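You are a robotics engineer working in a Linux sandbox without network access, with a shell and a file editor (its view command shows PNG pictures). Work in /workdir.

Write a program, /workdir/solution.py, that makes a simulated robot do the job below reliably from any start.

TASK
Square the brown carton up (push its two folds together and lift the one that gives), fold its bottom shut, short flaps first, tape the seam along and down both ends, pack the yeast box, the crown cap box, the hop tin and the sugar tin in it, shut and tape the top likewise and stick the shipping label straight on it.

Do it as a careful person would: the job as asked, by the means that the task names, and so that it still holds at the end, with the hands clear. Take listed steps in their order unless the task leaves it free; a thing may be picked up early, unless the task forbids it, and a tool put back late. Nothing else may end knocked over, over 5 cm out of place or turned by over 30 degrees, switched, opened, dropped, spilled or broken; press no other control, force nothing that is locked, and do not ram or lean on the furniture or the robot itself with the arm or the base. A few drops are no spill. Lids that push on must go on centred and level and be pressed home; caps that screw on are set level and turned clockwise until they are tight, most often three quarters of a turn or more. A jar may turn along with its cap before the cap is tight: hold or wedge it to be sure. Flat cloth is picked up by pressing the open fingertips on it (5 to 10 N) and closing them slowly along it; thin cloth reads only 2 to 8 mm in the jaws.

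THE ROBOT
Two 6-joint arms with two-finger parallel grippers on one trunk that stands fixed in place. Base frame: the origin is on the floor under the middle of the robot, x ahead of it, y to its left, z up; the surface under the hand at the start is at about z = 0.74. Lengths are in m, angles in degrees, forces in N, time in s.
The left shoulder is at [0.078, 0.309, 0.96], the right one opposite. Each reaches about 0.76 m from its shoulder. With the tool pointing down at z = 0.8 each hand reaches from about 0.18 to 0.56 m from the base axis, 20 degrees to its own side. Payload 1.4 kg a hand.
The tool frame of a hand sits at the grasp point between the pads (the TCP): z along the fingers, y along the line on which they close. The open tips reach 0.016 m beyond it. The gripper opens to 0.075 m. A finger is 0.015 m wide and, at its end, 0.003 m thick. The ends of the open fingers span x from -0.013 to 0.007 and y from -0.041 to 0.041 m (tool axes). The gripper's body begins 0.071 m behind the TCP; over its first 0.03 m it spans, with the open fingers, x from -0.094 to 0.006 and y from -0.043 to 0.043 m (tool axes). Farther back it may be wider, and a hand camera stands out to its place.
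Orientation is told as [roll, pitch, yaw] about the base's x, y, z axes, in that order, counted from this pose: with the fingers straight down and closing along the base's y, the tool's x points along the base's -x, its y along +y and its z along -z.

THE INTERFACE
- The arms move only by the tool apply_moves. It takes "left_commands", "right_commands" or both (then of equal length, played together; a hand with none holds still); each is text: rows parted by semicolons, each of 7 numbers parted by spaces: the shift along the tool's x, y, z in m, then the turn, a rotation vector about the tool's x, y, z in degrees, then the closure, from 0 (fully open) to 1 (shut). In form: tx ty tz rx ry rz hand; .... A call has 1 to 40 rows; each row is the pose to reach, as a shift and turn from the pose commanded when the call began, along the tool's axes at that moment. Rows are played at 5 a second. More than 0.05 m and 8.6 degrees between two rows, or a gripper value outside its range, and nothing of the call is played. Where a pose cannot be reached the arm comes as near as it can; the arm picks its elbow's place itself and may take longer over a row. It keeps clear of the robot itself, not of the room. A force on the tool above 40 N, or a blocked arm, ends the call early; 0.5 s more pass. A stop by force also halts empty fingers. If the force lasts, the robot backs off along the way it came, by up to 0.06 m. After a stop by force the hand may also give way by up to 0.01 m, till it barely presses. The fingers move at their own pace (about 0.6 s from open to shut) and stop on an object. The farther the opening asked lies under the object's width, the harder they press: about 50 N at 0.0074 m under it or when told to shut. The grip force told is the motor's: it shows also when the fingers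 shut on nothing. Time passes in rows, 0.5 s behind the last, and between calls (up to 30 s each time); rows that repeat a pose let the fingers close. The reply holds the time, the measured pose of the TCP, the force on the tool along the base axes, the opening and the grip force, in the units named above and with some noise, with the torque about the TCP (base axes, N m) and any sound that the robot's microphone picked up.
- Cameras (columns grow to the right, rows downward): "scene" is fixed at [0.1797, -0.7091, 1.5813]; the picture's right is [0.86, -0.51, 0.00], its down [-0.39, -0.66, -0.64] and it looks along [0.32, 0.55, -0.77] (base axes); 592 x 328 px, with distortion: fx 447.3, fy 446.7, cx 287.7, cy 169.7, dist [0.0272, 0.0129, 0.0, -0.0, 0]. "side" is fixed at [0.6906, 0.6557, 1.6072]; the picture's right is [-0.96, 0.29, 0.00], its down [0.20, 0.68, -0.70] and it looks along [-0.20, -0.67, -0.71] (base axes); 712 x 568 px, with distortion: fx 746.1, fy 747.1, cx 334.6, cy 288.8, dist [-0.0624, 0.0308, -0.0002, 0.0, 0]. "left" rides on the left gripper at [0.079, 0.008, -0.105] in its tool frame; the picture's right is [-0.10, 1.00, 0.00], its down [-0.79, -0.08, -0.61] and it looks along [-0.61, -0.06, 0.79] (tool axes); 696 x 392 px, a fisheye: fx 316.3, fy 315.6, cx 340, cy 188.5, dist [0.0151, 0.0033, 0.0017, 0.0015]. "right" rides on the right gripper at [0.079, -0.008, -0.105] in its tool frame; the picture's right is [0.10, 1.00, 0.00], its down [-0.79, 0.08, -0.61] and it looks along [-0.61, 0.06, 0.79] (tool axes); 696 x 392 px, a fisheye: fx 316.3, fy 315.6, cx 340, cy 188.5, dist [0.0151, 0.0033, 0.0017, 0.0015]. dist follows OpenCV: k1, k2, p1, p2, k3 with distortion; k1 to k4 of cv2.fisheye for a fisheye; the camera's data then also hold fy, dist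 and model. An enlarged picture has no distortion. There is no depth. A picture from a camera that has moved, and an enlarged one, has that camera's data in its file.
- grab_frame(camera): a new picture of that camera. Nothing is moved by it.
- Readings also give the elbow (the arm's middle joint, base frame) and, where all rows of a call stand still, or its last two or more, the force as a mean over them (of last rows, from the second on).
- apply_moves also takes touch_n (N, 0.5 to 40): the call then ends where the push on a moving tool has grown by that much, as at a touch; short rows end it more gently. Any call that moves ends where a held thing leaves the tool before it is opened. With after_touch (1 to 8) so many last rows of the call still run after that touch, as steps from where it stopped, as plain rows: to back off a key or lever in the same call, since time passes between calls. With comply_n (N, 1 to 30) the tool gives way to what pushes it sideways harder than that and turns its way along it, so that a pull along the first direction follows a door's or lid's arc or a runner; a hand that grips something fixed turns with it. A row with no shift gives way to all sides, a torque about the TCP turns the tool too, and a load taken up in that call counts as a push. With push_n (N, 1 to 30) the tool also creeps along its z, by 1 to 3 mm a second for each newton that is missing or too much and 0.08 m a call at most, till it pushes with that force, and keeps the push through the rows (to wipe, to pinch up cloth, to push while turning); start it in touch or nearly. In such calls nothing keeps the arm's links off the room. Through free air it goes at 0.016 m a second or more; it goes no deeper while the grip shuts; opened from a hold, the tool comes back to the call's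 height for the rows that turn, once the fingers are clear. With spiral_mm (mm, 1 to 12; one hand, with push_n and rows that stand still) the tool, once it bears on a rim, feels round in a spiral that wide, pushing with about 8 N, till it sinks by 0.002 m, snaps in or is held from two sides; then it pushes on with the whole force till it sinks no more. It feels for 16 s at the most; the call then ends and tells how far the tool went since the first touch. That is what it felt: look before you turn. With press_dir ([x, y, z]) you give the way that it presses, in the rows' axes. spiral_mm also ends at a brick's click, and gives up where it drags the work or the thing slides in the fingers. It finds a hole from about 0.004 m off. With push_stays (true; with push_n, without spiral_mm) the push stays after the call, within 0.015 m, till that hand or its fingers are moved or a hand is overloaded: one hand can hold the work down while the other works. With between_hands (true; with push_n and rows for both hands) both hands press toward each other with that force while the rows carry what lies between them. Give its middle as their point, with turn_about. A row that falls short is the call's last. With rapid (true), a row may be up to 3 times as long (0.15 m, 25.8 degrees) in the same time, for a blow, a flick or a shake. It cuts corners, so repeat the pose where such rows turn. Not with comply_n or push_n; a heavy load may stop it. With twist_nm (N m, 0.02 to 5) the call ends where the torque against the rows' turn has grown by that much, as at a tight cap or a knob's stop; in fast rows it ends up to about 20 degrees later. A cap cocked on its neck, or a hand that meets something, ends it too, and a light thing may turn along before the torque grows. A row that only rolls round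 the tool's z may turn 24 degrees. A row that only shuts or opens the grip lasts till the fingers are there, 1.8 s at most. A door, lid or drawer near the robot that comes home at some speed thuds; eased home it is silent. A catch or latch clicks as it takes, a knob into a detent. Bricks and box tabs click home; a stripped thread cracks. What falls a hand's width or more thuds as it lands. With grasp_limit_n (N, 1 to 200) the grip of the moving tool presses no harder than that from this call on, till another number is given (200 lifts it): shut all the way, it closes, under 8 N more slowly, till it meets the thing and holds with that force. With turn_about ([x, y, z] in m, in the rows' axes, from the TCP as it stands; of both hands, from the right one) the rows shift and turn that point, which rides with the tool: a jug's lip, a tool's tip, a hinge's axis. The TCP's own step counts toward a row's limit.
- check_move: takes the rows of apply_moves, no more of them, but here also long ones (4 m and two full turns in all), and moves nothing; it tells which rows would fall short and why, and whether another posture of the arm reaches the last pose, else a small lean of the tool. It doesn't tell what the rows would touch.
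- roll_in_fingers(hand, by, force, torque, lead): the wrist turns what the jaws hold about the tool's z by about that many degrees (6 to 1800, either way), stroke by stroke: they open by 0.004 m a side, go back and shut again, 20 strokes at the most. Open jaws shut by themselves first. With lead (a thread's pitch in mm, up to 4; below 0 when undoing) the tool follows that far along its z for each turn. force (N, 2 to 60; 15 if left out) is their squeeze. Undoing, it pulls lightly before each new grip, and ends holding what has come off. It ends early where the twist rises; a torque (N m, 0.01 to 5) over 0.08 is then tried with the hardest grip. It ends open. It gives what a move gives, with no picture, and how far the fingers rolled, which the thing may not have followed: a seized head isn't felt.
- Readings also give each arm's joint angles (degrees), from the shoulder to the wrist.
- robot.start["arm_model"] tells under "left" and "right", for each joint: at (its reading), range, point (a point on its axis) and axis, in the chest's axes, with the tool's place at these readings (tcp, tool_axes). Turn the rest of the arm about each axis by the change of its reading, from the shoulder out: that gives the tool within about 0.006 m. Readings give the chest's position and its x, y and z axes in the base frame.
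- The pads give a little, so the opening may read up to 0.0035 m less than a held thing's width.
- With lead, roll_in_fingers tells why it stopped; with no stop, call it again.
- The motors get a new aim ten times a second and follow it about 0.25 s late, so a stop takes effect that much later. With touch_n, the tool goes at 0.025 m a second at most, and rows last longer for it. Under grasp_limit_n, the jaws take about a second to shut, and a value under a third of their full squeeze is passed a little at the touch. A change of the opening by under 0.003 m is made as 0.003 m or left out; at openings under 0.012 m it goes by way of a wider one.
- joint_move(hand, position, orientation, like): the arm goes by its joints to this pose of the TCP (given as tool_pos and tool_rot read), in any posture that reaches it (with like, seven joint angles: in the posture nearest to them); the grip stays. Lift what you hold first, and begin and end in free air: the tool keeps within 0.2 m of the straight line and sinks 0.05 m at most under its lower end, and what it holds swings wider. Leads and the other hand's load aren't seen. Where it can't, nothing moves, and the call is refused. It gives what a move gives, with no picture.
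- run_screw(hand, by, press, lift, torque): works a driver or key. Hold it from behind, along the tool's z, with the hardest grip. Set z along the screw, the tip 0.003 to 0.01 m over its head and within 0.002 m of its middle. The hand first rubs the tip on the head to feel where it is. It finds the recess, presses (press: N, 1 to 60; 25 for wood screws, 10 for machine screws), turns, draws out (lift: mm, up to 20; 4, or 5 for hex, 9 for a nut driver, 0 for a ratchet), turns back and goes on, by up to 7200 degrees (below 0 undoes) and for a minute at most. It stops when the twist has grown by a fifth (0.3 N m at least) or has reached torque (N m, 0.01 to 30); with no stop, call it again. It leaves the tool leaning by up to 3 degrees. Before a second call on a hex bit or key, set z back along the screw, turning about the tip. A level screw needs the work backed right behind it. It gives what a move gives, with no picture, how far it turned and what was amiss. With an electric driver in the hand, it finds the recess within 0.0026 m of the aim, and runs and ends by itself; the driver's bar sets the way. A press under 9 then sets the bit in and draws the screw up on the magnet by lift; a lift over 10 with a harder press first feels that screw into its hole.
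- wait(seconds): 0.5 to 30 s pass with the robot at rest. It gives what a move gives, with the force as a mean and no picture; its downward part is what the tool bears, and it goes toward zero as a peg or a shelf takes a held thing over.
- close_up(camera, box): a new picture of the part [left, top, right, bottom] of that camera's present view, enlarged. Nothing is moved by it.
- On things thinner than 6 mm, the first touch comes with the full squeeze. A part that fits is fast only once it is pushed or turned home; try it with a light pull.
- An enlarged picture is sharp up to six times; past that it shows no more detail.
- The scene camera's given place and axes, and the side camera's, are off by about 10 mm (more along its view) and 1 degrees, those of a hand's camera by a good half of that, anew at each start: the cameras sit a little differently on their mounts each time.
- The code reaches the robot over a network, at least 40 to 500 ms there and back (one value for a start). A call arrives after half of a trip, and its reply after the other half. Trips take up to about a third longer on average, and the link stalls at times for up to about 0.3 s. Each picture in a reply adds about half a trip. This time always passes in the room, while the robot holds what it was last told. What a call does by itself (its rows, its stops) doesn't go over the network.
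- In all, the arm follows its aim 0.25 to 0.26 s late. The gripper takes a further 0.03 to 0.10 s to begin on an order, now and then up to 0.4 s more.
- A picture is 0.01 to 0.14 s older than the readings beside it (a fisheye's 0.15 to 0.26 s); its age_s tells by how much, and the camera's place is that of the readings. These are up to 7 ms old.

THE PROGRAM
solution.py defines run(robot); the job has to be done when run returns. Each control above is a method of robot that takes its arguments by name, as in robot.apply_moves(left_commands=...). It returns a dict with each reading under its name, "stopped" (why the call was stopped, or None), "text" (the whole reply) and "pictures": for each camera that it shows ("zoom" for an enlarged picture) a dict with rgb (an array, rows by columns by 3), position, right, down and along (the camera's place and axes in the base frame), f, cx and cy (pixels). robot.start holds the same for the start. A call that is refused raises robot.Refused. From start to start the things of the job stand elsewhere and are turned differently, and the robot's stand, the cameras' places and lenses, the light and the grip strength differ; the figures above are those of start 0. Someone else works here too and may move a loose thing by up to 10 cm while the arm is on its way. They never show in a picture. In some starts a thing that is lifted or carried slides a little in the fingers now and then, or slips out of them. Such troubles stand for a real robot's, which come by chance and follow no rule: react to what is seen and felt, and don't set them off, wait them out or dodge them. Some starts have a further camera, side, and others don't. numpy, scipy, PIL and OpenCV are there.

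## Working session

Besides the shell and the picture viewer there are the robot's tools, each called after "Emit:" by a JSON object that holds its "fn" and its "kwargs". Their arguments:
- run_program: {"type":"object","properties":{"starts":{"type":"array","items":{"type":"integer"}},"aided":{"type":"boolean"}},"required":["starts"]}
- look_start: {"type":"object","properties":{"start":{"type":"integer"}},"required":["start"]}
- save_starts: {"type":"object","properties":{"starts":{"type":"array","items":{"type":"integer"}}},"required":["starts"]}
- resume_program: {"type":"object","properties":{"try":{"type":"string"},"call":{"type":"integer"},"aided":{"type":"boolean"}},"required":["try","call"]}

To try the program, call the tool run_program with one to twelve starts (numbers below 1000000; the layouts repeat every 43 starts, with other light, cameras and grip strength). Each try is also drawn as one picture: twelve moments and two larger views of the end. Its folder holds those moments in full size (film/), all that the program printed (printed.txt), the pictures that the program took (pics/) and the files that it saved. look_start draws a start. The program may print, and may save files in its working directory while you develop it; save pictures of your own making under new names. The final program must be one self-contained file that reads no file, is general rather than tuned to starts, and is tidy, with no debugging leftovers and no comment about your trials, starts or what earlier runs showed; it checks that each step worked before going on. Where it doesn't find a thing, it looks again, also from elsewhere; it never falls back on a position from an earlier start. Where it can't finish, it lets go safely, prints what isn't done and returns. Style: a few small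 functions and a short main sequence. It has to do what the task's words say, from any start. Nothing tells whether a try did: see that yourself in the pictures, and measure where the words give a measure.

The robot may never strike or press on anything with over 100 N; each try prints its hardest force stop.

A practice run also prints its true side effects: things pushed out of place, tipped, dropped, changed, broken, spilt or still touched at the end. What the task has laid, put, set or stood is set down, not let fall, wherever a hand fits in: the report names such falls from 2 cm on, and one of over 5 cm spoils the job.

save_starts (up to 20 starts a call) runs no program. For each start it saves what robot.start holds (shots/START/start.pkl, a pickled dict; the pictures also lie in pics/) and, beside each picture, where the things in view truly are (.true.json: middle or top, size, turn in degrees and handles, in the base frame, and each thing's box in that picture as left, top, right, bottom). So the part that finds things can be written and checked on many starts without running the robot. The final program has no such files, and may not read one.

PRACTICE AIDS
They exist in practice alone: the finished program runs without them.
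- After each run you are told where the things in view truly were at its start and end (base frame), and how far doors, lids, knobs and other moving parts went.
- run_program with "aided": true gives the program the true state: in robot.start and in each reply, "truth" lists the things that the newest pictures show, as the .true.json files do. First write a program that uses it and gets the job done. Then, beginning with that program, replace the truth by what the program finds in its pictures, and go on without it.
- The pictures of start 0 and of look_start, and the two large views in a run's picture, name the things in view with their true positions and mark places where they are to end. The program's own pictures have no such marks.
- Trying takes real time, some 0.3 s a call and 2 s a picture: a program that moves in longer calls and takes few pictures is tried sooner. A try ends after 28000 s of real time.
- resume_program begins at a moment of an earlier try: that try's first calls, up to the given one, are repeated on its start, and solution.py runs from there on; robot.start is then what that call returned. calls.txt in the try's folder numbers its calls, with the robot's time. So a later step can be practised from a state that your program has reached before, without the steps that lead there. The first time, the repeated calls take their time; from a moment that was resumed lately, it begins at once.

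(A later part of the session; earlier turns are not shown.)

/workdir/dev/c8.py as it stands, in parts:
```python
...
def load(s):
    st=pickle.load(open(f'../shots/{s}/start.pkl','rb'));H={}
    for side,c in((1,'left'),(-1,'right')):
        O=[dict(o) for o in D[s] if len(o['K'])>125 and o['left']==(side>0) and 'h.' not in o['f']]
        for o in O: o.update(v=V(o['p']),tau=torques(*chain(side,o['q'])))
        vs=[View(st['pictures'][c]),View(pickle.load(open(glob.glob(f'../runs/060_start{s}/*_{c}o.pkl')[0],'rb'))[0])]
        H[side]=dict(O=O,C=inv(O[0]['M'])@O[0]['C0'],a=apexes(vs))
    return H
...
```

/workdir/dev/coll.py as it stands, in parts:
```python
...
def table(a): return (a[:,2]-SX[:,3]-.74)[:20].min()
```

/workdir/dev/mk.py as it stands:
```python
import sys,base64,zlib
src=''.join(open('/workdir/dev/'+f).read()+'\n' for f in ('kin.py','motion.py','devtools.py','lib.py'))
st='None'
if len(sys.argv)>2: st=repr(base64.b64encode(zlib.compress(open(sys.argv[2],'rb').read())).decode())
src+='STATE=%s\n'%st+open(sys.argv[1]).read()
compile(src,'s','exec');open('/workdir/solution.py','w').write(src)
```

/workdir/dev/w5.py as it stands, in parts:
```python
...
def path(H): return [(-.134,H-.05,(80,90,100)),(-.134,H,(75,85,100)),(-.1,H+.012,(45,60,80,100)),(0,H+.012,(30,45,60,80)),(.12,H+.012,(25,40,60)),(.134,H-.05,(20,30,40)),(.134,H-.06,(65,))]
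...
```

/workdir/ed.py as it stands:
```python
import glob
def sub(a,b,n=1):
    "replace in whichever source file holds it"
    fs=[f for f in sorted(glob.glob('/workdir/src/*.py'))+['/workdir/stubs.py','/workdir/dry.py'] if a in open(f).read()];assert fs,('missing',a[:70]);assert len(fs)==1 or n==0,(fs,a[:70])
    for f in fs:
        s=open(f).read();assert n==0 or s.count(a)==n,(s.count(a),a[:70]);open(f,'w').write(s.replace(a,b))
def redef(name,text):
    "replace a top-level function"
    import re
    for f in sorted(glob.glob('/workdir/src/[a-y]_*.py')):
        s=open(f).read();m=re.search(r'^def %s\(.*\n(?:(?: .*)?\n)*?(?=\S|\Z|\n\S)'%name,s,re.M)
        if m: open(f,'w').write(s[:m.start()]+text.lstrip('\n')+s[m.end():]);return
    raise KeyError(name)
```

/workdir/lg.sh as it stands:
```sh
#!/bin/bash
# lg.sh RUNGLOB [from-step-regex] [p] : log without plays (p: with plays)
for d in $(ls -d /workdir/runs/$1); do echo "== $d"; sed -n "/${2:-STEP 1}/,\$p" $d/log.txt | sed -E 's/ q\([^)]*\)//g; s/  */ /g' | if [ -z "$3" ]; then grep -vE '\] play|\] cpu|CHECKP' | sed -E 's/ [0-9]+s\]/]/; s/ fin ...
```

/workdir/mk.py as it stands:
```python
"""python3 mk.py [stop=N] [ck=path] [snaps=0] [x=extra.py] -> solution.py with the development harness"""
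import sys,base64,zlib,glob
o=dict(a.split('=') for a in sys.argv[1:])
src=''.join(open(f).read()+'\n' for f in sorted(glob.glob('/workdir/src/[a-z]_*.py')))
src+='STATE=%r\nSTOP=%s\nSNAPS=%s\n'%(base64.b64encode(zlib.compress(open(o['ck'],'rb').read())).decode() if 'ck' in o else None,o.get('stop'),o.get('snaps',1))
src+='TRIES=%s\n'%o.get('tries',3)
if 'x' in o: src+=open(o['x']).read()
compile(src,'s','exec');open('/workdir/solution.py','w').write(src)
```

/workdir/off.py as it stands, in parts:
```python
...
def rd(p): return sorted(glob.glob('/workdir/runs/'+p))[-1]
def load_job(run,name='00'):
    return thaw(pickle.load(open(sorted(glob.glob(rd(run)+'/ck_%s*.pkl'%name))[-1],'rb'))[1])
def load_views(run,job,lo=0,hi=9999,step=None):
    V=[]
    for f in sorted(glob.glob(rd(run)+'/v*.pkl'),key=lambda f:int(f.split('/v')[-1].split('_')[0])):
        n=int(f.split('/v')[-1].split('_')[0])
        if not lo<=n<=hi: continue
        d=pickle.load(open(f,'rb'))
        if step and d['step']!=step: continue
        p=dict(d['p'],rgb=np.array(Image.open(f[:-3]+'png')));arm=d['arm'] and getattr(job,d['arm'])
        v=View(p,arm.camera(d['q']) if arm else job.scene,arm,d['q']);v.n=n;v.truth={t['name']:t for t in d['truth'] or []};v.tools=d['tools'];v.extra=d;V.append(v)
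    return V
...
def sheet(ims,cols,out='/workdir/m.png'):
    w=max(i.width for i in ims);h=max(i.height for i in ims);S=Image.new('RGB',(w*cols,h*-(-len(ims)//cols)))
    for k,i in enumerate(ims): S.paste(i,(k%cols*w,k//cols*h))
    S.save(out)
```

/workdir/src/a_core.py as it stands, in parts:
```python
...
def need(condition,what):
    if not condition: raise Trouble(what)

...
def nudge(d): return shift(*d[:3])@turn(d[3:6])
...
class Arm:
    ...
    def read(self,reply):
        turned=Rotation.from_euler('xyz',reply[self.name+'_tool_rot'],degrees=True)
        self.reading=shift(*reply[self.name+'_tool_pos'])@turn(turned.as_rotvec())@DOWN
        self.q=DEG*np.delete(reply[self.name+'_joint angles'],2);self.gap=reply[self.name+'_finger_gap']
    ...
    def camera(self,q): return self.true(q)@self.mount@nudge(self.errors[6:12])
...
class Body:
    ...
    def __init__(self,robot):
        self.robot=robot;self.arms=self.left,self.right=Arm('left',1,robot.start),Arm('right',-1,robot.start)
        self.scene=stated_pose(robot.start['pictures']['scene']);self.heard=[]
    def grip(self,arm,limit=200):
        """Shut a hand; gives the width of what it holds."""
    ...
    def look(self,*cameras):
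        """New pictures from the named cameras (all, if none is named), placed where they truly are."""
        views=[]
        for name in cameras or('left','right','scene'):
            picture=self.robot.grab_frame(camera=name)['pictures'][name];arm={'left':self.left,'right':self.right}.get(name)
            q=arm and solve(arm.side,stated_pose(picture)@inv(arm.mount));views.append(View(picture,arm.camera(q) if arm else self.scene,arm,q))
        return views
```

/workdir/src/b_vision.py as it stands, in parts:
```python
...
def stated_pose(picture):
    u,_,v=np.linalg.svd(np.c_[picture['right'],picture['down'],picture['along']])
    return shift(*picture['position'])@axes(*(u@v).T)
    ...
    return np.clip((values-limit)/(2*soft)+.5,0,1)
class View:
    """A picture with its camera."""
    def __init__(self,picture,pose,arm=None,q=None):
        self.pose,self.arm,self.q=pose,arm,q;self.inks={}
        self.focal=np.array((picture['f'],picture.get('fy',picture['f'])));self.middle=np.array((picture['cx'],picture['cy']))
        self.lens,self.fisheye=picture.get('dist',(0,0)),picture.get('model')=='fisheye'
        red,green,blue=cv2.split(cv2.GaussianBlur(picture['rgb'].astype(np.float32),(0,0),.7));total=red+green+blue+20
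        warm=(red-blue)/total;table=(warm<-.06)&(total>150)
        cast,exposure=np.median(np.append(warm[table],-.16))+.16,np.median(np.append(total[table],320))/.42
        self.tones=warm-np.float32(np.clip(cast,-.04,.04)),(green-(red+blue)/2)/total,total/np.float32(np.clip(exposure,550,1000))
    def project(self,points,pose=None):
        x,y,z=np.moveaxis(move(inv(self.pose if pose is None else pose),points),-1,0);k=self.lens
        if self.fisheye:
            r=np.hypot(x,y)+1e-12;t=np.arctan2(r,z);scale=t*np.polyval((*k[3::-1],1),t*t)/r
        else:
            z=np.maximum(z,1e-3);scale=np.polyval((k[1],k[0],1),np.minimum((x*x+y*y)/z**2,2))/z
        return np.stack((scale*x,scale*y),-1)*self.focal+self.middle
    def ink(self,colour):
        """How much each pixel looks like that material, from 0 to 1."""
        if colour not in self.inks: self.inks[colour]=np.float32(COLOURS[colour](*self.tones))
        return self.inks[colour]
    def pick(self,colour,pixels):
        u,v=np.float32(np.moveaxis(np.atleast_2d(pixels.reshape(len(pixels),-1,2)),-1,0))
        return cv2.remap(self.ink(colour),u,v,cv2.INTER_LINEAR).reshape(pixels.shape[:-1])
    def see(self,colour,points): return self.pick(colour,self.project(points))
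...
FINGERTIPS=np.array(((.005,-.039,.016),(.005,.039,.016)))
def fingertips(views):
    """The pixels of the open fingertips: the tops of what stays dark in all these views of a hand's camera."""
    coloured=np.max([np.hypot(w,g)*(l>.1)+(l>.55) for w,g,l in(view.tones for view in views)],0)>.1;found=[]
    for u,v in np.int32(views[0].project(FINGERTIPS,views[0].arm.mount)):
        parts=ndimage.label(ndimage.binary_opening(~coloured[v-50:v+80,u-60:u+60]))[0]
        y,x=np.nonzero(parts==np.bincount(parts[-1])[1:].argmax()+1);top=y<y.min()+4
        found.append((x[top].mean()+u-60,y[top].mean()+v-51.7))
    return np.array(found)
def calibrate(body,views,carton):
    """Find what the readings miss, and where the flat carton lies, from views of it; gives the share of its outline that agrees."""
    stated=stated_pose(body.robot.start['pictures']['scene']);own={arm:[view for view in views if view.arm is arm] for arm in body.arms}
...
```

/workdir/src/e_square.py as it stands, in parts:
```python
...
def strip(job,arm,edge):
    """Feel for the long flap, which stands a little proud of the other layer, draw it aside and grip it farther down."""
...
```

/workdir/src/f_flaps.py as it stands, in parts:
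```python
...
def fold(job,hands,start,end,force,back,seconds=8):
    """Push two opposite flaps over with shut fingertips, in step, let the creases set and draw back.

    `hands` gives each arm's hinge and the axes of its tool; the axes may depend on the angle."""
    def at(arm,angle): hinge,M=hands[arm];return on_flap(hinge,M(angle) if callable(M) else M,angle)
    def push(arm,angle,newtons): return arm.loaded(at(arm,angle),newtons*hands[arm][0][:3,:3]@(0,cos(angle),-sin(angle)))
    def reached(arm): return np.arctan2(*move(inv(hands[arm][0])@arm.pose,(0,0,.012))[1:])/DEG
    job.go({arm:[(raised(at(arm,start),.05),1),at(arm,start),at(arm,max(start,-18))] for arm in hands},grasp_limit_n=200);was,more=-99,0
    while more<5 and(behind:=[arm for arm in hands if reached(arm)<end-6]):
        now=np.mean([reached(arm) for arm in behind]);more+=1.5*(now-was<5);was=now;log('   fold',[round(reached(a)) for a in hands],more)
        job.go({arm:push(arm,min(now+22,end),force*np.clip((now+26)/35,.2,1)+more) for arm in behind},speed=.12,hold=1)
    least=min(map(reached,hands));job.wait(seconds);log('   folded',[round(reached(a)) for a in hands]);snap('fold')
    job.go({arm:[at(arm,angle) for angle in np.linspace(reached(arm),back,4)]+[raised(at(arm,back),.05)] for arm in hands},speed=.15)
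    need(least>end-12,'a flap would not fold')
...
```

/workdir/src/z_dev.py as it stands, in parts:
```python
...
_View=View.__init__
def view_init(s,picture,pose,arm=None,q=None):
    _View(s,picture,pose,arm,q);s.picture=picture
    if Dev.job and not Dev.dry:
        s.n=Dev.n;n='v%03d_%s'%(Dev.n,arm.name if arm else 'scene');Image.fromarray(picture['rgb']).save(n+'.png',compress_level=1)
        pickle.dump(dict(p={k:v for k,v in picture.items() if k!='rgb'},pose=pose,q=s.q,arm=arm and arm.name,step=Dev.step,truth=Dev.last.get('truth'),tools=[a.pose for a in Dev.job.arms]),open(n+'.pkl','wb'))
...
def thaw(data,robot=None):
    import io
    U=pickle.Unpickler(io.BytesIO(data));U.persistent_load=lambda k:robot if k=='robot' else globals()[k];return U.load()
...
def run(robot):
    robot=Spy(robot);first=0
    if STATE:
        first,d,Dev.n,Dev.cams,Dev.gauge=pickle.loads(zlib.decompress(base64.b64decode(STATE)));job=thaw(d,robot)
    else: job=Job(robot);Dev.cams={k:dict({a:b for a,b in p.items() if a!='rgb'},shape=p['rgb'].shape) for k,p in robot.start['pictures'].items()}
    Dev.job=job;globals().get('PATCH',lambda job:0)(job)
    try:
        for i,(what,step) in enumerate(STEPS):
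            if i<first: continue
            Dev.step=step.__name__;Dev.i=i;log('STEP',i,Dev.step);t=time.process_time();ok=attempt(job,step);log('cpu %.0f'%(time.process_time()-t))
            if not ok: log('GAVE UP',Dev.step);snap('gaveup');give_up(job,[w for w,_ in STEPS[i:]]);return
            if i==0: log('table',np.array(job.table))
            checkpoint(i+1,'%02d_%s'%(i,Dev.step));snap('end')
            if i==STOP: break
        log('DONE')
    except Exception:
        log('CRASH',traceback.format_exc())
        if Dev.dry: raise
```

View /workdir/m.png

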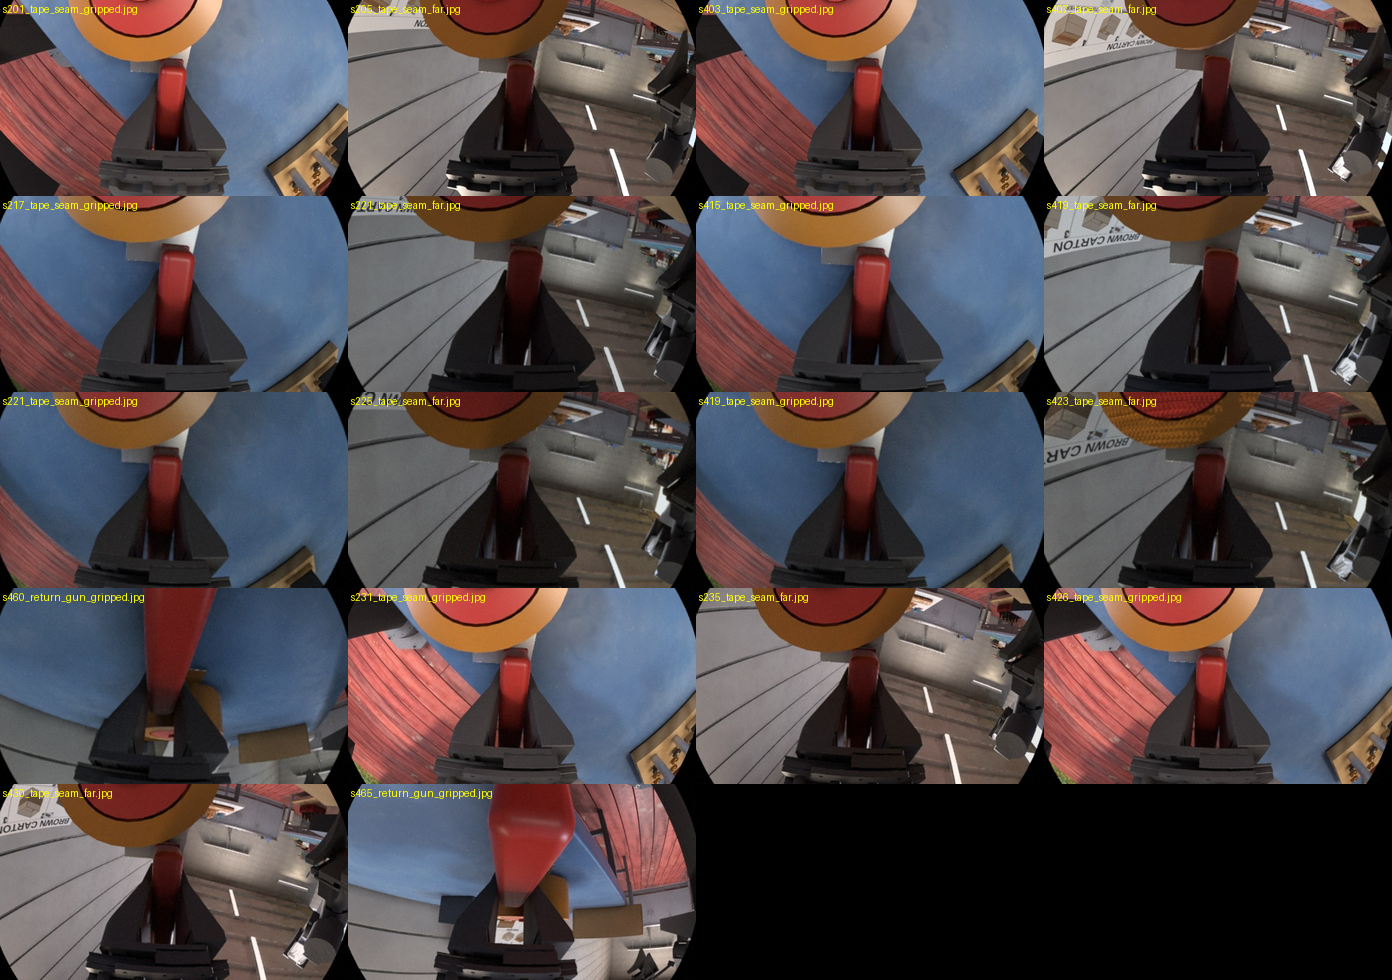

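```bash
cd /workdir; grep -h ' find ' runs/069_start*/log.txt | python3 -c "
import sys,re
for l in sys.stdin:
    m=re.search(r'moved \((-?\d+) (-?\d+)\)',l)
    if m and abs(int(m[1]))+abs(int(m[2]))>28: print(l.strip()[:130])
" | head -20
cat > /tmp/t.py <<'E'
import sys;sys.path.insert(0,'/workdir')
from off import *
class R: pass
import glob
fs=sorted(glob.glob('/workdir/runs/069_start46/v*.png'),key=lambda f:int(f.split('/v')[-1].split('_')[0]))
ims=[]
for name in('left','right'):
    V=[]
    for f in fs:
        if name in f:
            d=pickle.load(open(f[:-3]+'pkl','rb'));V.append(View(dict(d['p'],rgb=np.array(Image.open(f))),d['pose']))
    coloured=np.max([np.hypot(w,g)*(l>.1)+(l>.55) for w,g,l in(view.tones for view in V)],0)
    ims+=[Image.fromarray(V[0].picture['rgb']).resize((464,261)),Image.fromarray(V[5].picture['rgb']).resize((464,261)),Image.fromarray(np.uint8(np.clip(coloured*1275,0,255))).resize((464,261))]
sheet(ims,3)
E
python3 /tmp/t.py
```

```text
[143 276s]   find carton [0.5] 0.54 (330 24) (94 89 -18 -10 -17 6) moved (-12 78) ERR (5 4) -1 bbf-21 bw90 fbf-15 lw90 rw90
[209 383s]   find tape gun [0.11] 0.84 (542 -446) (41) moved (5 187)
[224 388s]   find tape gun [0.7] 0.70 (496 -313) (58) moved (-12 37) ERR (0 2) -0
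[437 739s]   find carton [0.68] 0.68 (390 -1) (148 88 70 99 96 114) moved (-23 -19) ERR (-1 1) -1 btf54 bw92 ftf54 lbf90 ltf95 lw8
[58 82s]   find yeast box [0.09] 0.66 (722 46) (83) moved (55 -51) ERR (2 3) 1
[116 199s]   find hop tin [0.0] 0.63 (396 459) (0) moved (117 140) ERR (3 97) -52
[140 225s]   find carton [0.02] 0.70 (509 303) (113 112 4 2 1 -1) moved (173 310) ERR (-1 5) 2 bw111 lw69 rw69
[140 225s]   find yeast box [0.0] 0.39 (411 473) (36) moved (-33 170) ERR (-182 95) -75
[35 48s]   find crown cap box [0.0] 0.84 (333 124) (-38) moved (20 -44) ERR (-1 1) 0
[65 105s]   find hop tin [0.0] 0.78 (608 -141) (0) moved (1 -92) ERR (1 4) 77
```

View /workdir/m.png

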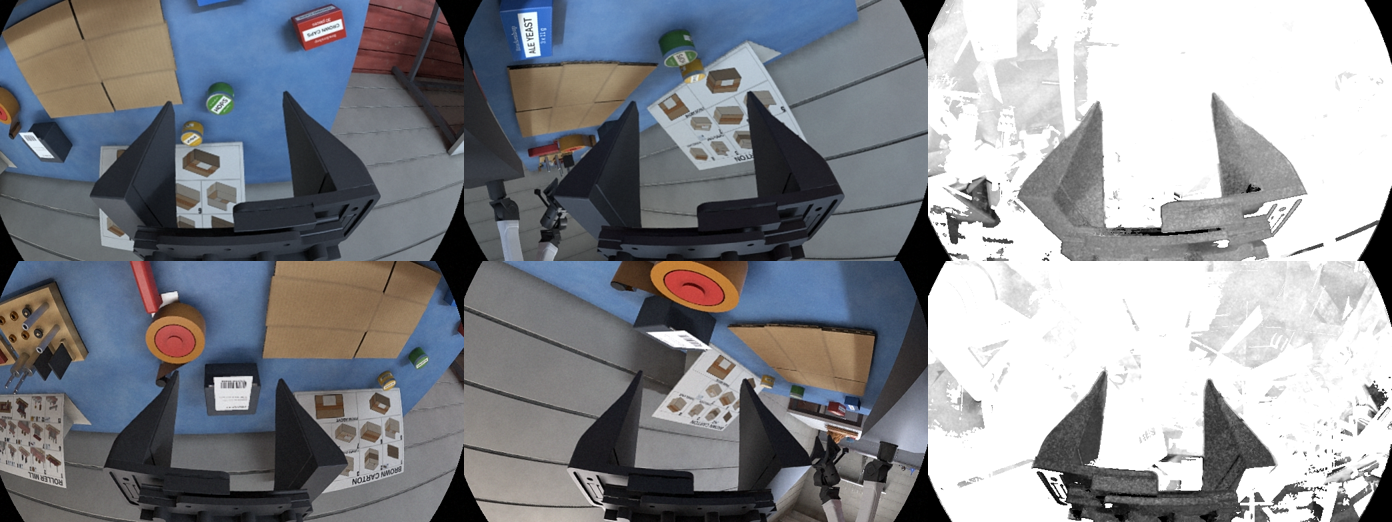

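```bash
cd /workdir; cat > /tmp/t.py <<'E'
import sys;sys.path.insert(0,'/workdir')
from off import *
rows=[]
def stats(rgb):
    red,green,blue=cv2.split(cv2.GaussianBlur(rgb.astype(np.float32),(0,0),.7));total=red+green+blue+20
    warm=(red-blue)/total;g=(green-(red+blue)/2)/total;table=(warm<-.06)&(total>150)
    return np.median(warm[table]),np.median(g[table]),np.median(total[table]),table.mean()
for s in sorted(map(int,os.listdir('/workdir/shots'))):
    st=pickle.load(open(f'/workdir/shots/{s}/start.pkl','rb'))
    rows.append([s]+[v for c in('left','right','scene') for v in stats(st['pictures'][c]['rgb'])])
R=np.array(rows)
for k,c in enumerate(('left','right','scene')):
    print(c,[np.percentile(R[:,1+4*k+j],(0,10,50,90,100)).round(3).tolist() for j in range(3)])
for run in sorted(glob.glob('/workdir/runs/069*')):
    fs=sorted(glob.glob(run+'/v*.png'),key=lambda f:int(f.split('/v')[-1].split('_')[0]))
    print(run[-8:],*[np.array([stats(np.array(Image.open(f)))[0] for f in fs[:17] if name in f]).round(2) for name in('left','right')])
E
python3 /tmp/t.py
```

```text
left [[-0.206, -0.18, -0.164, -0.133, -0.118], [-0.025, -0.022, -0.016, -0.01, -0.001], [263.051, 300.518, 368.546, 424.505, 486.225]]
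right [[-0.191, -0.173, -0.148, -0.116, -0.101], [-0.022, -0.018, -0.012, -0.006, -0.002], [274.5, 304.757, 353.103, 416.629, 477.385]]
scene [[-0.191, -0.177, -0.145, -0.128, -0.098], [-0.025, -0.021, -0.012, -0.006, -0.001], [251.149, 271.694, 321.437, 363.195, 443.042]]
_start43 [-0.15 -0.17 -0.17 -0.16 -0.14 -0.15 -0.13 -0.14] [-0.16 -0.17 -0.18 -0.17 -0.15 -0.17 -0.18 -0.12]
_start46 [-0.2  -0.21 -0.21 -0.2  -0.17 -0.19 -0.19 -0.08] [-0.16 -0.16 -0.16 -0.17 -0.16 -0.17 -0.16 -0.16]
_start56 [-0.17 -0.18 -0.19 -0.18 -0.15 -0.16 -0.16 -0.15] [-0.13 -0.14 -0.13 -0.14 -0.14 -0.14 -0.15 -0.15]
_start63 [-0.16 -0.16 -0.18 -0.17 -0.13 -0.15 -0.16 -0.14] [-0.13 -0.13 -0.13 -0.13 -0.13 -0.15 -0.15 -0.16]
_start71 [-0.18 -0.18 -0.19 -0.17 -0.16 -0.17 -0.18 -0.17] [-0.14 -0.14 -0.15 -0.13 -0.14 -0.14 -0.15 -0.17]
_start75 [-0.19 -0.19 -0.21 -0.2  -0.17 -0.18 -0.17 -0.16] [-0.12 -0.12 -0.11 -0.13 -0.13 -0.14 -0.14 -0.13]
_start78 [-0.16 -0.17 -0.18 -0.16 -0.15 -0.15 -0.15 -0.15] [-0.15 -0.15 -0.15 -0.16 -0.15 -0.16 -0.16 -0.15]
_start85 [-0.17 -0.18 -0.19 -0.17 -0.15 -0.17 -0.16 -0.16] [-0.16 -0.16 -0.16 -0.16 -0.16 -0.17 -0.17 -0.08]
```

```bash
cd /workdir; ls runs/069_start46/pics | head -5; cat > /tmp/t.py <<'E'
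import sys;sys.path.insert(0,'/workdir')
from off import *
def stats(rgb):
    red,green,blue=cv2.split(cv2.GaussianBlur(rgb.astype(np.float32),(0,0),.7));total=red+green+blue+20
    warm=((red-blue)/total)[total>150];low=np.percentile(warm,6);t=warm<low+.06
    return np.median(warm[t]),t.mean(),np.median(warm[warm<-.06])
R=np.array([[stats(pickle.load(open(f'/workdir/shots/{s}/start.pkl','rb'))['pictures'][c]['rgb']) for c in('left','right','scene')] for s in sorted(map(int,os.listdir('/workdir/shots')))])
for k in range(3): print(np.percentile(R[:,k],(0,10,50,90,100),axis=0).T.round(3).tolist(),np.percentile(R[:,k,0]-R[:,k,2],(0,10,50,90,100)).round(3))
for run in sorted(glob.glob('/workdir/runs/069*')):
    fs=sorted(glob.glob(run+'/v*.png'),key=lambda f:int(f.split('/v')[-1].split('_')[0]))
    print(run[-8:],*[np.array([stats(np.array(Image.open(f).convert('RGB')))[0] for f in glob.glob(run+'/pics/000_'+name+'.png')+fs[:17] if name in f]).round(2) for name in('left','right')])
E
python3 /tmp/t.py
```

```text
000_left.json
000_left.png
000_right.json
000_right.png
000_scene.json
[[-0.211, -0.191, -0.171, -0.137, -0.12], [0.166, 0.19, 0.272, 0.324, 0.357], [-0.206, -0.18, -0.164, -0.133, -0.118]] [-0.016 -0.01  -0.004 -0.002 -0.001]
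[[-0.192, -0.175, -0.151, -0.118, -0.104], [0.233, 0.274, 0.328, 0.402, 0.455], [-0.191, -0.173, -0.148, -0.116, -0.101]] [-0.008 -0.007 -0.003 -0.001 -0.001]
[[-0.216, -0.18, -0.148, -0.128, -0.096], [0.111, 0.15, 0.227, 0.291, 0.341], [-0.191, -0.177, -0.145, -0.128, -0.098]] [-0.033 -0.01  -0.003 -0.001  0.002]
_start43 [-0.16 -0.17 -0.17 -0.18 -0.18 -0.14 -0.15 -0.14 -0.14] [-0.18 -0.17 -0.17 -0.18 -0.18 -0.15 -0.18 -0.18 -0.19]
_start46 [-0.21 -0.21 -0.22 -0.22 -0.21 -0.19 -0.2  -0.2  -0.19] [-0.17 -0.16 -0.17 -0.16 -0.17 -0.16 -0.17 -0.17 -0.18]
_start56 [-0.19 -0.2  -0.19 -0.2  -0.21 -0.15 -0.17 -0.17 -0.15] [-0.14 -0.13 -0.14 -0.13 -0.14 -0.14 -0.14 -0.15 -0.15]
_start63 [-0.17 -0.17 -0.17 -0.18 -0.18 -0.13 -0.15 -0.16 -0.15] [-0.14 -0.13 -0.13 -0.13 -0.14 -0.13 -0.15 -0.15 -0.16]
_start71 [-0.18 -0.19 -0.18 -0.2  -0.17 -0.16 -0.18 -0.18 -0.18] [-0.13 -0.14 -0.14 -0.16 -0.14 -0.14 -0.14 -0.15 -0.17]
_start75 [-0.2  -0.2  -0.22 -0.21 -0.21 -0.18 -0.18 -0.18 -0.17] [-0.15 -0.13 -0.13 -0.12 -0.14 -0.13 -0.14 -0.14 -0.16]
_start78 [-0.17 -0.17 -0.17 -0.18 -0.16 -0.16 -0.15 -0.15 -0.15] [-0.15 -0.15 -0.15 -0.16 -0.16 -0.15 -0.16 -0.16 -0.17]
_start85 [-0.19 -0.18 -0.18 -0.2  -0.18 -0.15 -0.18 -0.17 -0.17] [-0.17 -0.16 -0.17 -0.17 -0.16 -0.17 -0.17 -0.18 -0.19]
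```

```bash
cd /workdir; grep -B3 -A8 'out of reach' runs/069_start56/log.txt | cut -c1-420 | head -24; grep -l 'out of reach' runs/069*/log.txt; grep -h 'out of reach' runs/069*/log.txt | cut -c1-30
```

```text
[210 366s]   play 7  R (185 88 1045) e(-37 19 -30) 13deg F(-8 2 -4) g21.8 q(82 -15 137 -20 107 -41) heard: snap
[210 366s]    roller (127 5 -48) ['snap']
[211 369s]   play 8  R (146 100 1141) e(-1 -2 -32) 6deg F(-1 2 -2) g21.8 q(89 -17 116 3 112 -36) L (415 96 940) e(8 -16 43) 8deg F(1 -1 17) g0.0 q(22 32 73 66 73 12)
[212 376s]   play 40  R (272 -182 1135) e(0 0 0) 0deg F(1 -1 -4) g21.8 q(-8 -14 98 86 42 48) right hand out of reach, approached as far as the arm can: row 32 (row 32: joint 4 at its end (1 is at the shoulder); short by 0.007 m and 8.0 degrees)
[212 376s]   play 2  R (272 -182 1135) e(0 0 0) 0deg F(1 -1 -4) g21.8 q(-8 -14 98 86 42 48) right hand out of reach, approached as far as the arm can: row 32 (row 32: joint 4 at its end (1 is at the shoulder); short by 0.007 m and 8.0 degrees)
[212 376s] TROUBLE row 1 steps farther than a row can; nothing moved
[213 376s]    snap s213_tape_seam_trouble bbf90 bw92 fbf90 lbf95 lw88 rbf95 rw88
[214 379s]   play 13  R (370 -462 774) e(-23 29 -24) 4deg F(0 -1 -4) g21.8 q(-43 39 107 40 73 72)
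[215 381s]   play 6  R (371 -462 766) e(-14 33 1) 4deg F(-4 0 9) g21.8 q(-43 40 108 38 72 72)
[216 382s]   play 6  R (366 -458 760) e(0 0 0) 0deg F(4 -5 -3) g47.7 q(-43 42 108 38 72 72) stopped in row 1 (right hand): the force on the tool passed its limit at 40 N (the readings are from after the stop); the commanded pose is now the measured one
[216 382s] TROUBLE stopped in row 1 (right hand): the force on the tool passed its limit at 40 N (the readings are from after the stop); the commanded pose is now the measured one
[217 382s]    snap s217_tape_seam_trouble bbf90 bw92 fbf90 lbf95 lw88 rbf95 rw88
[218 384s]   play 6  R (396 -490 805) e(3 1 6) 1deg F(-1 -1 4) g59.8 q(-44 39 100 44 72 71)
runs/069_start43/log.txt
runs/069_start56/log.txt
runs/069_start85/log.txt
[278 529s]   play 4  L (294 -6
[212 376s]   play 40  R (272 -
[212 376s]   play 2  R (272 -1
[274 485s]   play 4  L (300 -6
```

```bash
cd /workdir; ./lg.sh 069_start75 'STEP 2' p | cut -c1-210 | sed -n '/take_walls\|find carton \[[0-9.]*\] [0-9.]* ([0-9 -]*) ([0-9]* [0-9][0-9]* -\?[0-9]/,$p' | grep -A14 -m1 'bw9' ; for s in 43 56 63 71 75 78 85; do echo $s; sed -n '/STEP 2/,/STEP 5/p' runs/069_start$s/log.txt | grep 'find carton' | grep -v '178 0\| 2 0 0' | sed -E 's/ +/ /g; s/find carton//' | cut -c1-130; done
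```

```text
[95 172s] find carton [0.71] 0.71 (336 -6) (93 100 4 0 -2 1) moved (-4 7) ERR (1 8) -0 bw94 lw86 rw86
[96 178s] play 24 L (250 52 995) e(3 1 1) 1deg F(1 -1 1) g52.6 R (425 -64 1003) e(1 0 9) 1deg F(3 0 4) g52.6
[97 180s] play 3 L (249 52 995) e(2 0 1) 1deg F(2 -1 1) g2.7 R (424 -64 1003) e(0 1 9) 1deg F(0 0 3) g2.7
[98 183s] play 13 L (283 -26 996) e(0 0 0) 0deg F(1 0 1) g2.7 R (400 15 1005) e(0 0 0) 0deg F(1 0 0) g2.7 stopped in row 13 (left hand): the arm was blocked (arm near the other arm); the commanded pose is now t
[98 183s] TROUBLE stopped in row 13 (left hand): the arm was blocked (arm near the other arm); the commanded pose is now the measured one
[99 183s] snap s099_square_up_trouble bw47 lw133 rbf2 rw133
[100 184s] play 3 {'grasp_limit_n': 200} L (281 -26 995) e(-1 0 -1) 0deg F(0 0 0) g17.6 R (401 16 1005) e(1 1 1) 0deg F(-2 -2 -1) g17.6
[101 186s] play 4 L (275 -13 1062) e(-5 0 -2) 1deg F(-5 4 -4) g17.6 R (406 6 1070) e(3 5 -2) 1deg F(-5 -3 -5) g17.8
[104 192s] play 11 L (273 297 1020) e(2 -3 0) 1deg F(1 -1 1) g74.5 R (271 -299 1020) e(1 1 0) 1deg F(-1 0 0) g75.0
[107 194s] play 4 L (373 351 1007) e(-7 -9 7) 2deg F(-2 0 3) g74.5 R (381 -358 1001) e(1 2 1) 1deg F(-2 1 0) g75.0
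[110 196s] play 7 L (359 242 1058) e(-1 2 -2) 1deg F(-4 2 -5) g74.5 R (359 -243 1058) e(-1 -3 -2) 1deg F(2 1 -1) g75.0
[113 199s] play 7 L (291 259 1071) e(1 -1 0) 1deg F(1 -1 0) g74.5 R (290 -259 1070) e(1 1 0) 0deg F(0 1 0) g75.0
[116 199s] find carton [0.02, 0.07, 0.1, 0.07, 0.1, 0.15, 0.2] 0.00 0 moved 0 bw118 lw62 rw62
[116 199s] find tape gun [0.71] 0.71 (546 -486) (4) moved (1 -4) 
[116 199s] find label [0.89] 0.89 (645 -248) (-26) moved (-1 0) ERR (1 3) 1 
43
[91 144s]  [0.76] 0.76 (334 -50) (90 179 0 -1 1 -2) moved (-3 20) ERR (-1 8) 0 bw178 lw2 rw2
[111 206s]  [0.69] 0.76 (344 -58) (92 95 4 -3 0 7) moved (0 -8) ERR (4 -1) 0 bw94 lw86 rw86
[121 249s]  [0.65] 0.68 (342 -55) (92 90 4 -4 -1 9) moved (-2 3) ERR (6 -2) 0 bw88 lw92 rw92
[126 253s]  [0.66] 0.68 (341 -54) (93 90 4 -4 0 9) moved (0 1) ERR (6 -1) 1 bw88 lw92 rw92
[143 276s]  [0.5] 0.54 (330 24) (94 89 -18 -10 -17 6) moved (-12 78) ERR (5 4) -1 bbf-21 bw90 fbf-15 lw90 rw90
56
[82 122s]  [0.79] 0.79 (332 -43) (92 181 0 0 0 0) moved (-5 15) ERR (0 1) 2 bw178 lw2 rw2
[103 184s]  [0.73] 0.73 (344 -42) (94 94 5 -3 10 3) moved (3 1) ERR (2 -2) 1 bw92 lw88 rw88
[108 186s]  [0.71] 0.71 (344 -42) (94 94 5 -4 10 3) moved (0 0) ERR (2 -2) 1 bw92 lw88 rw88
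[124 205s]  [0.7] 0.70 (342 -41) (90 92 -12 -1 -14 3) moved (-2 0) ERR (0 0) -0 bbf-15 bw90 fbf-15 lw90 rw90
63
[85 118s]  [0.82] 0.82 (352 -13) (91 180 0 0 0 -2) moved (-5 12) ERR (-1 3) 1 bw178 lw2 rw2
[105 176s]  [0.77] 0.77 (354 -16) (94 98 5 1 -5 11) moved (-7 -4) ERR (1 -1) -0 bw96 lw84 rw84
[115 216s]  [0.75] 0.75 (346 -6) (95 87 5 5 -1 12) moved (-9 10) ERR (1 0) 2 bw88 lw92 rw92
[120 218s]  [0.72] 0.72 (346 -6) (95 87 5 7 -1 13) moved (0 0) ERR (1 0) 2 bw88 lw92 rw92
[137 236s]  [0.69] 0.69 (346 -6) (93 89 -11 5 -14 11) moved (0 0) ERR (-1 -1) 1 bbf-16 bw89 fbf-12 lw91 rw91
71
[102 152s]  [0.78] 0.78 (411 -55) (90 178 4 4 -4 -3) moved (-1 5) ERR (3 -5) -0 bw178 lw2 rw2
[126 218s]  [0.75] 0.75 (408 -41) (92 99 6 3 -3 1) moved (-12 14) ERR (0 1) -1 bw99 lw81 rw81
[136 257s]  [0.75] 0.75 (404 -38) (90 85 7 1 -3 3) moved (-5 3) ERR (0 0) -1 bw85 lw95 rw95
[146 296s]  [0.74] 0.74 (399 -39) (89 90 5 1 -3 1) moved (-5 -1) ERR (0 0) -1 bw91 lw89 rw89
[151 298s]  [0.74] 0.74 (399 -39) (89 90 5 1 -3 1) moved (0 0) ERR (0 0) -1 bw91 lw89 rw89
[167 314s]  [0.71] 0.71 (400 -37) (88 90 -9 1 -16 -1) moved (2 2) ERR (0 0) 0 bbf-16 bw91 fbf-13 lw89 rw89
75
[74 109s]  [0.68] 0.73 (331 -14) (91 181 0 0 -1 0) moved (-6 13) ERR (-2 1) 1 bw178 lw2 rw2
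[95 172s]  [0.71] 0.71 (336 -6) (93 100 4 0 -2 1) moved (-4 7) ERR (1 8) -0 bw94 lw86 rw86
[116 199s]  [0.02, 0.07, 0.1, 0.07, 0.1, 0.15, 0.2] 0.00 0 moved 0 bw118 lw62 rw62
[119 199s]  [0.03, 0.12, 0.06, 0.05, 0.07, 0.15, 0.11] 0.00 0 moved 0 bw118 lw62 rw62
[122 199s]  [0.02, 0.16, 0.06, 0.05, 0.07, 0.06, 0.1] 0.00 0 moved 0 bw118 lw62 rw62
[140 225s]  [0.02] 0.70 (509 303) (113 112 4 2 1 -1) moved (173 310) ERR (-1 5) 2 bw111 lw69 rw69
[143 225s]  [0.73] 0.73 (510 303) (112 112 4 -2 1 -1) moved (1 0) ERR (0 4) 1 bw111 lw69 rw69
78
[86 127s]  [0.72] 0.72 (360 -29) (89 178 1 0 0 -1) moved (-2 12) ERR (-1 0) 0 bw178 lw2 rw2
[110 197s]  [0.69] 0.69 (364 -29) (92 95 6 3 -1 5) moved (-5 0) ERR (0 1) -0 bw96 lw84 rw84
[120 240s]  [0.72] 0.72 (367 -25) (92 89 6 3 -1 11) moved (2 5) ERR (2 0) -0 bw91 lw89 rw89
[125 243s]  [0.72] 0.72 (367 -25) (92 89 6 3 -1 12) moved (0 0) ERR (2 0) -0 bw91 lw89 rw89
[141 263s]  [0.5] 0.50 (367 -14) (89 87 -13 -2 -20 6) moved (0 11) ERR (2 -1) -0 bbf-20 bw92 fbf-15 lw88 rw88
85
[109 173s]  [0.71] 0.71 (333 -57) (91 180 0 0 0 0) moved (-4 13) ERR (0 3) 1 bw178 lw2 rw2
[132 238s]  [0.7] 0.70 (341 -61) (93 93 4 1 0 3) moved (-2 -4) ERR (2 0) 1 bw94 lw86 rw86
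[137 242s]  [0.69] 0.69 (338 -63) (91 93 2 0 -1 2) moved (-3 -2) ERR (-1 -2) -1 bw94 lw86 rw86
[153 261s]  [0.69] 0.69 (337 -59) (90 91 -13 3 -16 -6) moved (-1 3) ERR (0 1) 0 bbf-17 bw93 fbf-16 lw87 rw87
```

```bash
cd /workdir; grep -h -B2 'out of reach' runs/069_start85/log.txt | cut -c1-330; ./lg.sh 069_start43 'STEP 3' p | cut -c1-170 | sed -n 2,22p
```

```text
[272 480s]   find carton [0.75] 0.75 (428 2) (-2 89 11 -2 15 14) moved (-7 2) ERR (-4 1) -89 bbf90 bw92 fbf90 lbf93 lw88
[273 484s]   play 14  R (300 -329 971) e(0 1 1) 1deg F(0 2 2) g75.0 q(-9 -21 124 51 85 -7) L (262 -63 927) e(3 2 2) 0deg F(-1 0 1) g52.9 q(77 10 124 0 146 39)
[274 485s]   play 4  L (300 -66 904) e(0 0 0) 0deg F(-1 1 1) g52.9 q(72 16 125 -12 142 32) left hand out of reach, approached as far as the arm can: row 3 (row 3: the arm would meet the robot's body; short by 0.005 m and 0.0 degrees)
[123 253s] STEP 3 splay_long_flaps
[126 253s] find carton [0.66] 0.68 (341 -54) (93 90 4 -4 0 9) moved (0 1) ERR (6 -1) 1 bw88 lw92 rw92
[127 259s] play 11 {'grasp_limit_n': 200} L (408 -44 995) e(1 1 -4) 1deg F(0 1 1) g0.0 R (277 -65 1000) e(2 -1 0) 0deg F(3 1 2) g0.0
[127 259s] fold [-19, -19] 0.0
[128 260s] play 3 L (428 -45 1006) e(-9 -2 2) 2deg F(-5 1 -1) g0.0 R (254 -65 1003) e(7 1 2) 2deg F(5 1 2) g0.0
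[128 260s] fold [0, 1] 0.0
[129 262s] play 3 L (439 -42 992) e(-33 -5 -1) 7deg F(-4 -1 2) g0.0 R (237 -65 1000) e(27 8 11) 7deg F(6 1 2) g0.0
[129 262s] fold [11, 15] 0.0
[130 263s] play 2 L (447 -45 997) e(-40 -12 17) 7deg F(-5 -2 6) g0.0 R (231 -65 998) e(37 13 21) 11deg F(7 -1 5) g0.0
[130 263s] fold [17, 21] 0.0
[131 264s] play 2 L (448 -45 997) e(-39 -12 17) 7deg F(-4 -2 6) g0.0 R (231 -65 998) e(37 13 21) 11deg F(6 -1 6) g0.0
[131 264s] fold [17, 21] 1.5
[132 265s] play 2 L (454 -44 993) e(-40 -14 16) 8deg F(-8 1 4) g0.0 R (226 -65 996) e(40 16 22) 12deg F(7 0 5) g0.0
[132 265s] fold [24, 25] 1.5
[133 266s] play 2 L (454 -44 993) e(-40 -14 17) 8deg F(-7 0 4) g0.0 R (226 -65 996) e(40 16 22) 12deg F(6 0 5) g0.0
[133 266s] fold [24, 26] 3.0
[134 268s] play 2 L (464 -44 988) e(-37 -17 14) 8deg F(-2 -2 5) g0.0 R (219 -66 991) e(41 19 21) 12deg F(6 0 4) g0.0
[135 269s] folded [41, 33]
[136 269s] snap s136_splay_long_flaps_fold bbf-44 bw89 fbf-33 lw91 rw91
[137 272s] play 7 L (410 -43 1046) e(-1 1 -5) 1deg F(-3 4 -2) g0.0 R (272 -65 1051) e(0 -1 1) 0deg F(-4 -2 -4) g0.0
[137 272s] cpu 2
```

```bash
cd /workdir; cat > /tmp/e.py <<'E'
import sys;sys.path.insert(0,'/workdir')
from ed import *
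sub('''class View:
    """A picture with its camera."""
    def __init__(self,picture,pose,arm=None,q=None):''','''def tones(picture):
    """The warmth, the greenness and the sum of the colours, for each pixel."""
    red,green,blue=cv2.split(cv2.GaussianBlur(picture['rgb'].astype(np.float32),(0,0),.7));total=red+green+blue+20
    return(red-blue)/total,(green-(red+blue)/2)/total,total
def colour_cast(picture):
    """How much too warm a camera shows things, by the blue table."""
    warm,_,total=tones(picture);warm=warm[total>150]
    return np.clip(np.median(warm[warm<np.percentile(warm,6)+.06])+.16,-.06,.06)
class View:
    """A picture with its camera."""
    def __init__(self,picture,cast,pose,arm=None,q=None):''')
sub('''        red,green,blue=cv2.split(cv2.GaussianBlur(picture['rgb'].astype(np.float32),(0,0),.7));total=red+green+blue+20
        warm=(red-blue)/total;table=(warm<-.06)&(total>150)
        cast,exposure=np.median(np.append(warm[table],-.16))+.16,np.median(np.append(total[table],320))/.42
        self.tones=warm-np.float32(np.clip(cast,-.04,.04)),(green-(red+blue)/2)/total,total/np.float32(np.clip(exposure,550,1000))
''','''        warm,green,total=tones(picture);warm-=cast*total/(total+20)
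        exposure=np.median(np.append(total[(warm<-.08)&(total>150)],320))/.42
        self.tones=warm,green,total/np.float32(np.clip(exposure,550,1000))
''')
sub("self.scene=stated_pose(robot.start['pictures']['scene']);self.heard=[]","self.scene=stated_pose(robot.start['pictures']['scene']);self.heard=[]\n        self.casts={name:colour_cast(picture) for name,picture in robot.start['pictures'].items()}")
sub("views.append(View(picture,arm.camera(q) if arm else self.scene,arm,q))","views.append(View(picture,self.casts[name],arm.camera(q) if arm else self.scene,arm,q))")
sub('''def view_init(s,picture,pose,arm=None,q=None):
    _View(s,picture,pose,arm,q);''','''def view_init(s,picture,cast,pose,arm=None,q=None):
    _View(s,picture,cast,pose,arm,q);''')
sub("job=thaw(d,robot)\n","job=thaw(d,robot);job.__dict__.setdefault('casts',CASTS)\n")
redef('fingertips','''
def fingertips(views):
    """The pixels of the open fingertips: the tops of what stays dark in all these views of a hand's camera."""
    colour=np.max([np.hypot(w,g)*(l>.1)+(l>.55) for w,g,l in(view.tones for view in views)],0);found=[]
    for u,v in np.int32(views[0].project(FINGERTIPS,views[0].arm.mount)):
        window=colour[v-50:v+80,u-60:u+60];parts=ndimage.label(ndimage.binary_opening(window<.08+np.percentile(window,5)/2))[0]
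        need(parts[-1].any(),'the fingertips were not seen');y,x=np.nonzero(parts==np.bincount(parts[-1])[1:].argmax()+1);top=y<y.min()+4
        found.append((x[top].mean()+u-60,y[top].mean()+v-51.7))
    return np.array(found)
''')
s=open('/workdir/mk.py').read()
s=s.replace("src+='TRIES","""if 'ck' in o:
    import os,numpy as np;from PIL import Image;N={};exec(src[:src.index('class View')],N)
    d=sorted(glob.glob('/workdir/runs/*_start'+o['ck'].split('_start')[1].split('/')[0].split('_')[0]+'/v001_*')+glob.glob('/workdir/runs/*_start'+o['ck'].split('_start')[1].split('/')[0].split('_')[0]+'/ck_00*'))[-1]
    src+='CASTS=%r\\n'%{c:float(N['colour_cast'](dict(rgb=np.array(Image.open(os.path.dirname(d)+'/pics/000_%s.png'%c).convert('RGB'))))) for c in('left','right','scene')}
src+='TRIES""")
open('/workdir/mk.py','w').write(s)
s=open('/workdir/off.py').read()
s=s.replace("""    return thaw(pickle.load(open(sorted(glob.glob(rd(run)+'/ck_%s*.pkl'%name))[-1],'rb'))[1])""","""    job=thaw(pickle.load(open(sorted(glob.glob(rd(run)+'/ck_%s*.pkl'%name))[-1],'rb'))[1])
    if not hasattr(job,'casts'): job.casts={c:colour_cast(dict(rgb=np.array(Image.open(rd(run)+'/pics/000_%s.png'%c).convert('RGB')))) for c in('left','right','scene')}
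    return job""").replace("v=View(p,arm.camera","v=View(p,job.casts[d['arm'] or 'scene'],arm.camera")
open('/workdir/off.py','w').write(s)
E
python3 /tmp/e.py; cat > /tmp/t.py <<'E'
import sys;sys.path.insert(0,'/workdir')
from off import *
def old(views):
    coloured=np.max([np.hypot(w,g)*(l>.1)+(l>.55) for w,g,l in(view.tones for view in views)],0)>.1;found=[]
    for u,v in np.int32(views[0].project(FINGERTIPS,views[0].arm.mount)):
        parts=ndimage.label(ndimage.binary_opening(~coloured[v-50:v+80,u-60:u+60]))[0]
        y,x=np.nonzero(parts==np.bincount(parts[-1])[1:].argmax()+1);top=y<y.min()+4
        found.append((x[top].mean()+u-60,y[top].mean()+v-51.7))
    return np.array(found)
ims=[]
for s in(46,43,56,63,71,75,78,85):
    run='069_start%d'%s;job=load_job('069_start43' if s==46 else run);job.casts={c:colour_cast(dict(rgb=np.array(Image.open(rd(run)+'/pics/000_%s.png'%c).convert('RGB')))) for c in('left','right','scene')}
    V=load_views(run,job,0,26);out=[]
    for arm in job.arms:
        v=[x for x in V if x.arm is arm];f=fingertips(v);out+=[(f-old(v)).ravel().round(1),(f-v[0].project(FINGERTIPS,arm.mount@nudge(arm.errors[6:12]))).ravel().round(1)]
    print(s,*out)
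E
python3 /tmp/t.py
```

```text
46 [ 0.3 -1.2 -0.  -0.2] [11.3 -6.9  2.6 -4.8] [ 0.   0.   0.3 -0. ] [23.6 18.6  6.3 15.6]
43 [ 0.   0.7 -0.2  0.1] [-0.3  1.1  0.5  3.3] [-0.1 -0.   0.2 -0.7] [-2.4  6.6  3.   6.8]
56 [ 0.   0.   1.2 -2.9] [-0.3  0.4  2.6 -0.8] [0. 0. 0. 0.] [-3.1  0.1 -0.4  1. ]
63 [ 0.   0.  -0.1  0. ] [-0.3  0.7  5.7  1.1] [0. 0. 0. 0.] [-4.   0.6  1.   1.5]
71 [ 0.2  0.1  0.6 -0.7] [-0.7  0.4  1.4  0.1] [ 0.  -1.   1.2 -0.1] [-1.4 -0.1  0.5  1.3]
75 [ 0.4 -0.2  0.5 -0.2] [-1.4 -0.8  2.1 -0.9] [0. 0. 0. 0.] [-4.4  2.3  0.3  0.3]
78 [ 0.   0.  -0.6 -1. ] [ 0.4  1.2 -0.5  3.9] [ 0.   0.   0.2 -0.1] [-2.5  0.7  2.   0.9]
85 [-0.2 -0.1 -0.1 -0.7] [-0.5  0.5  3.4  0.3] [ 0.   0.  -0.2 -0.9] [-1.   1.4  4.   0.5]
```

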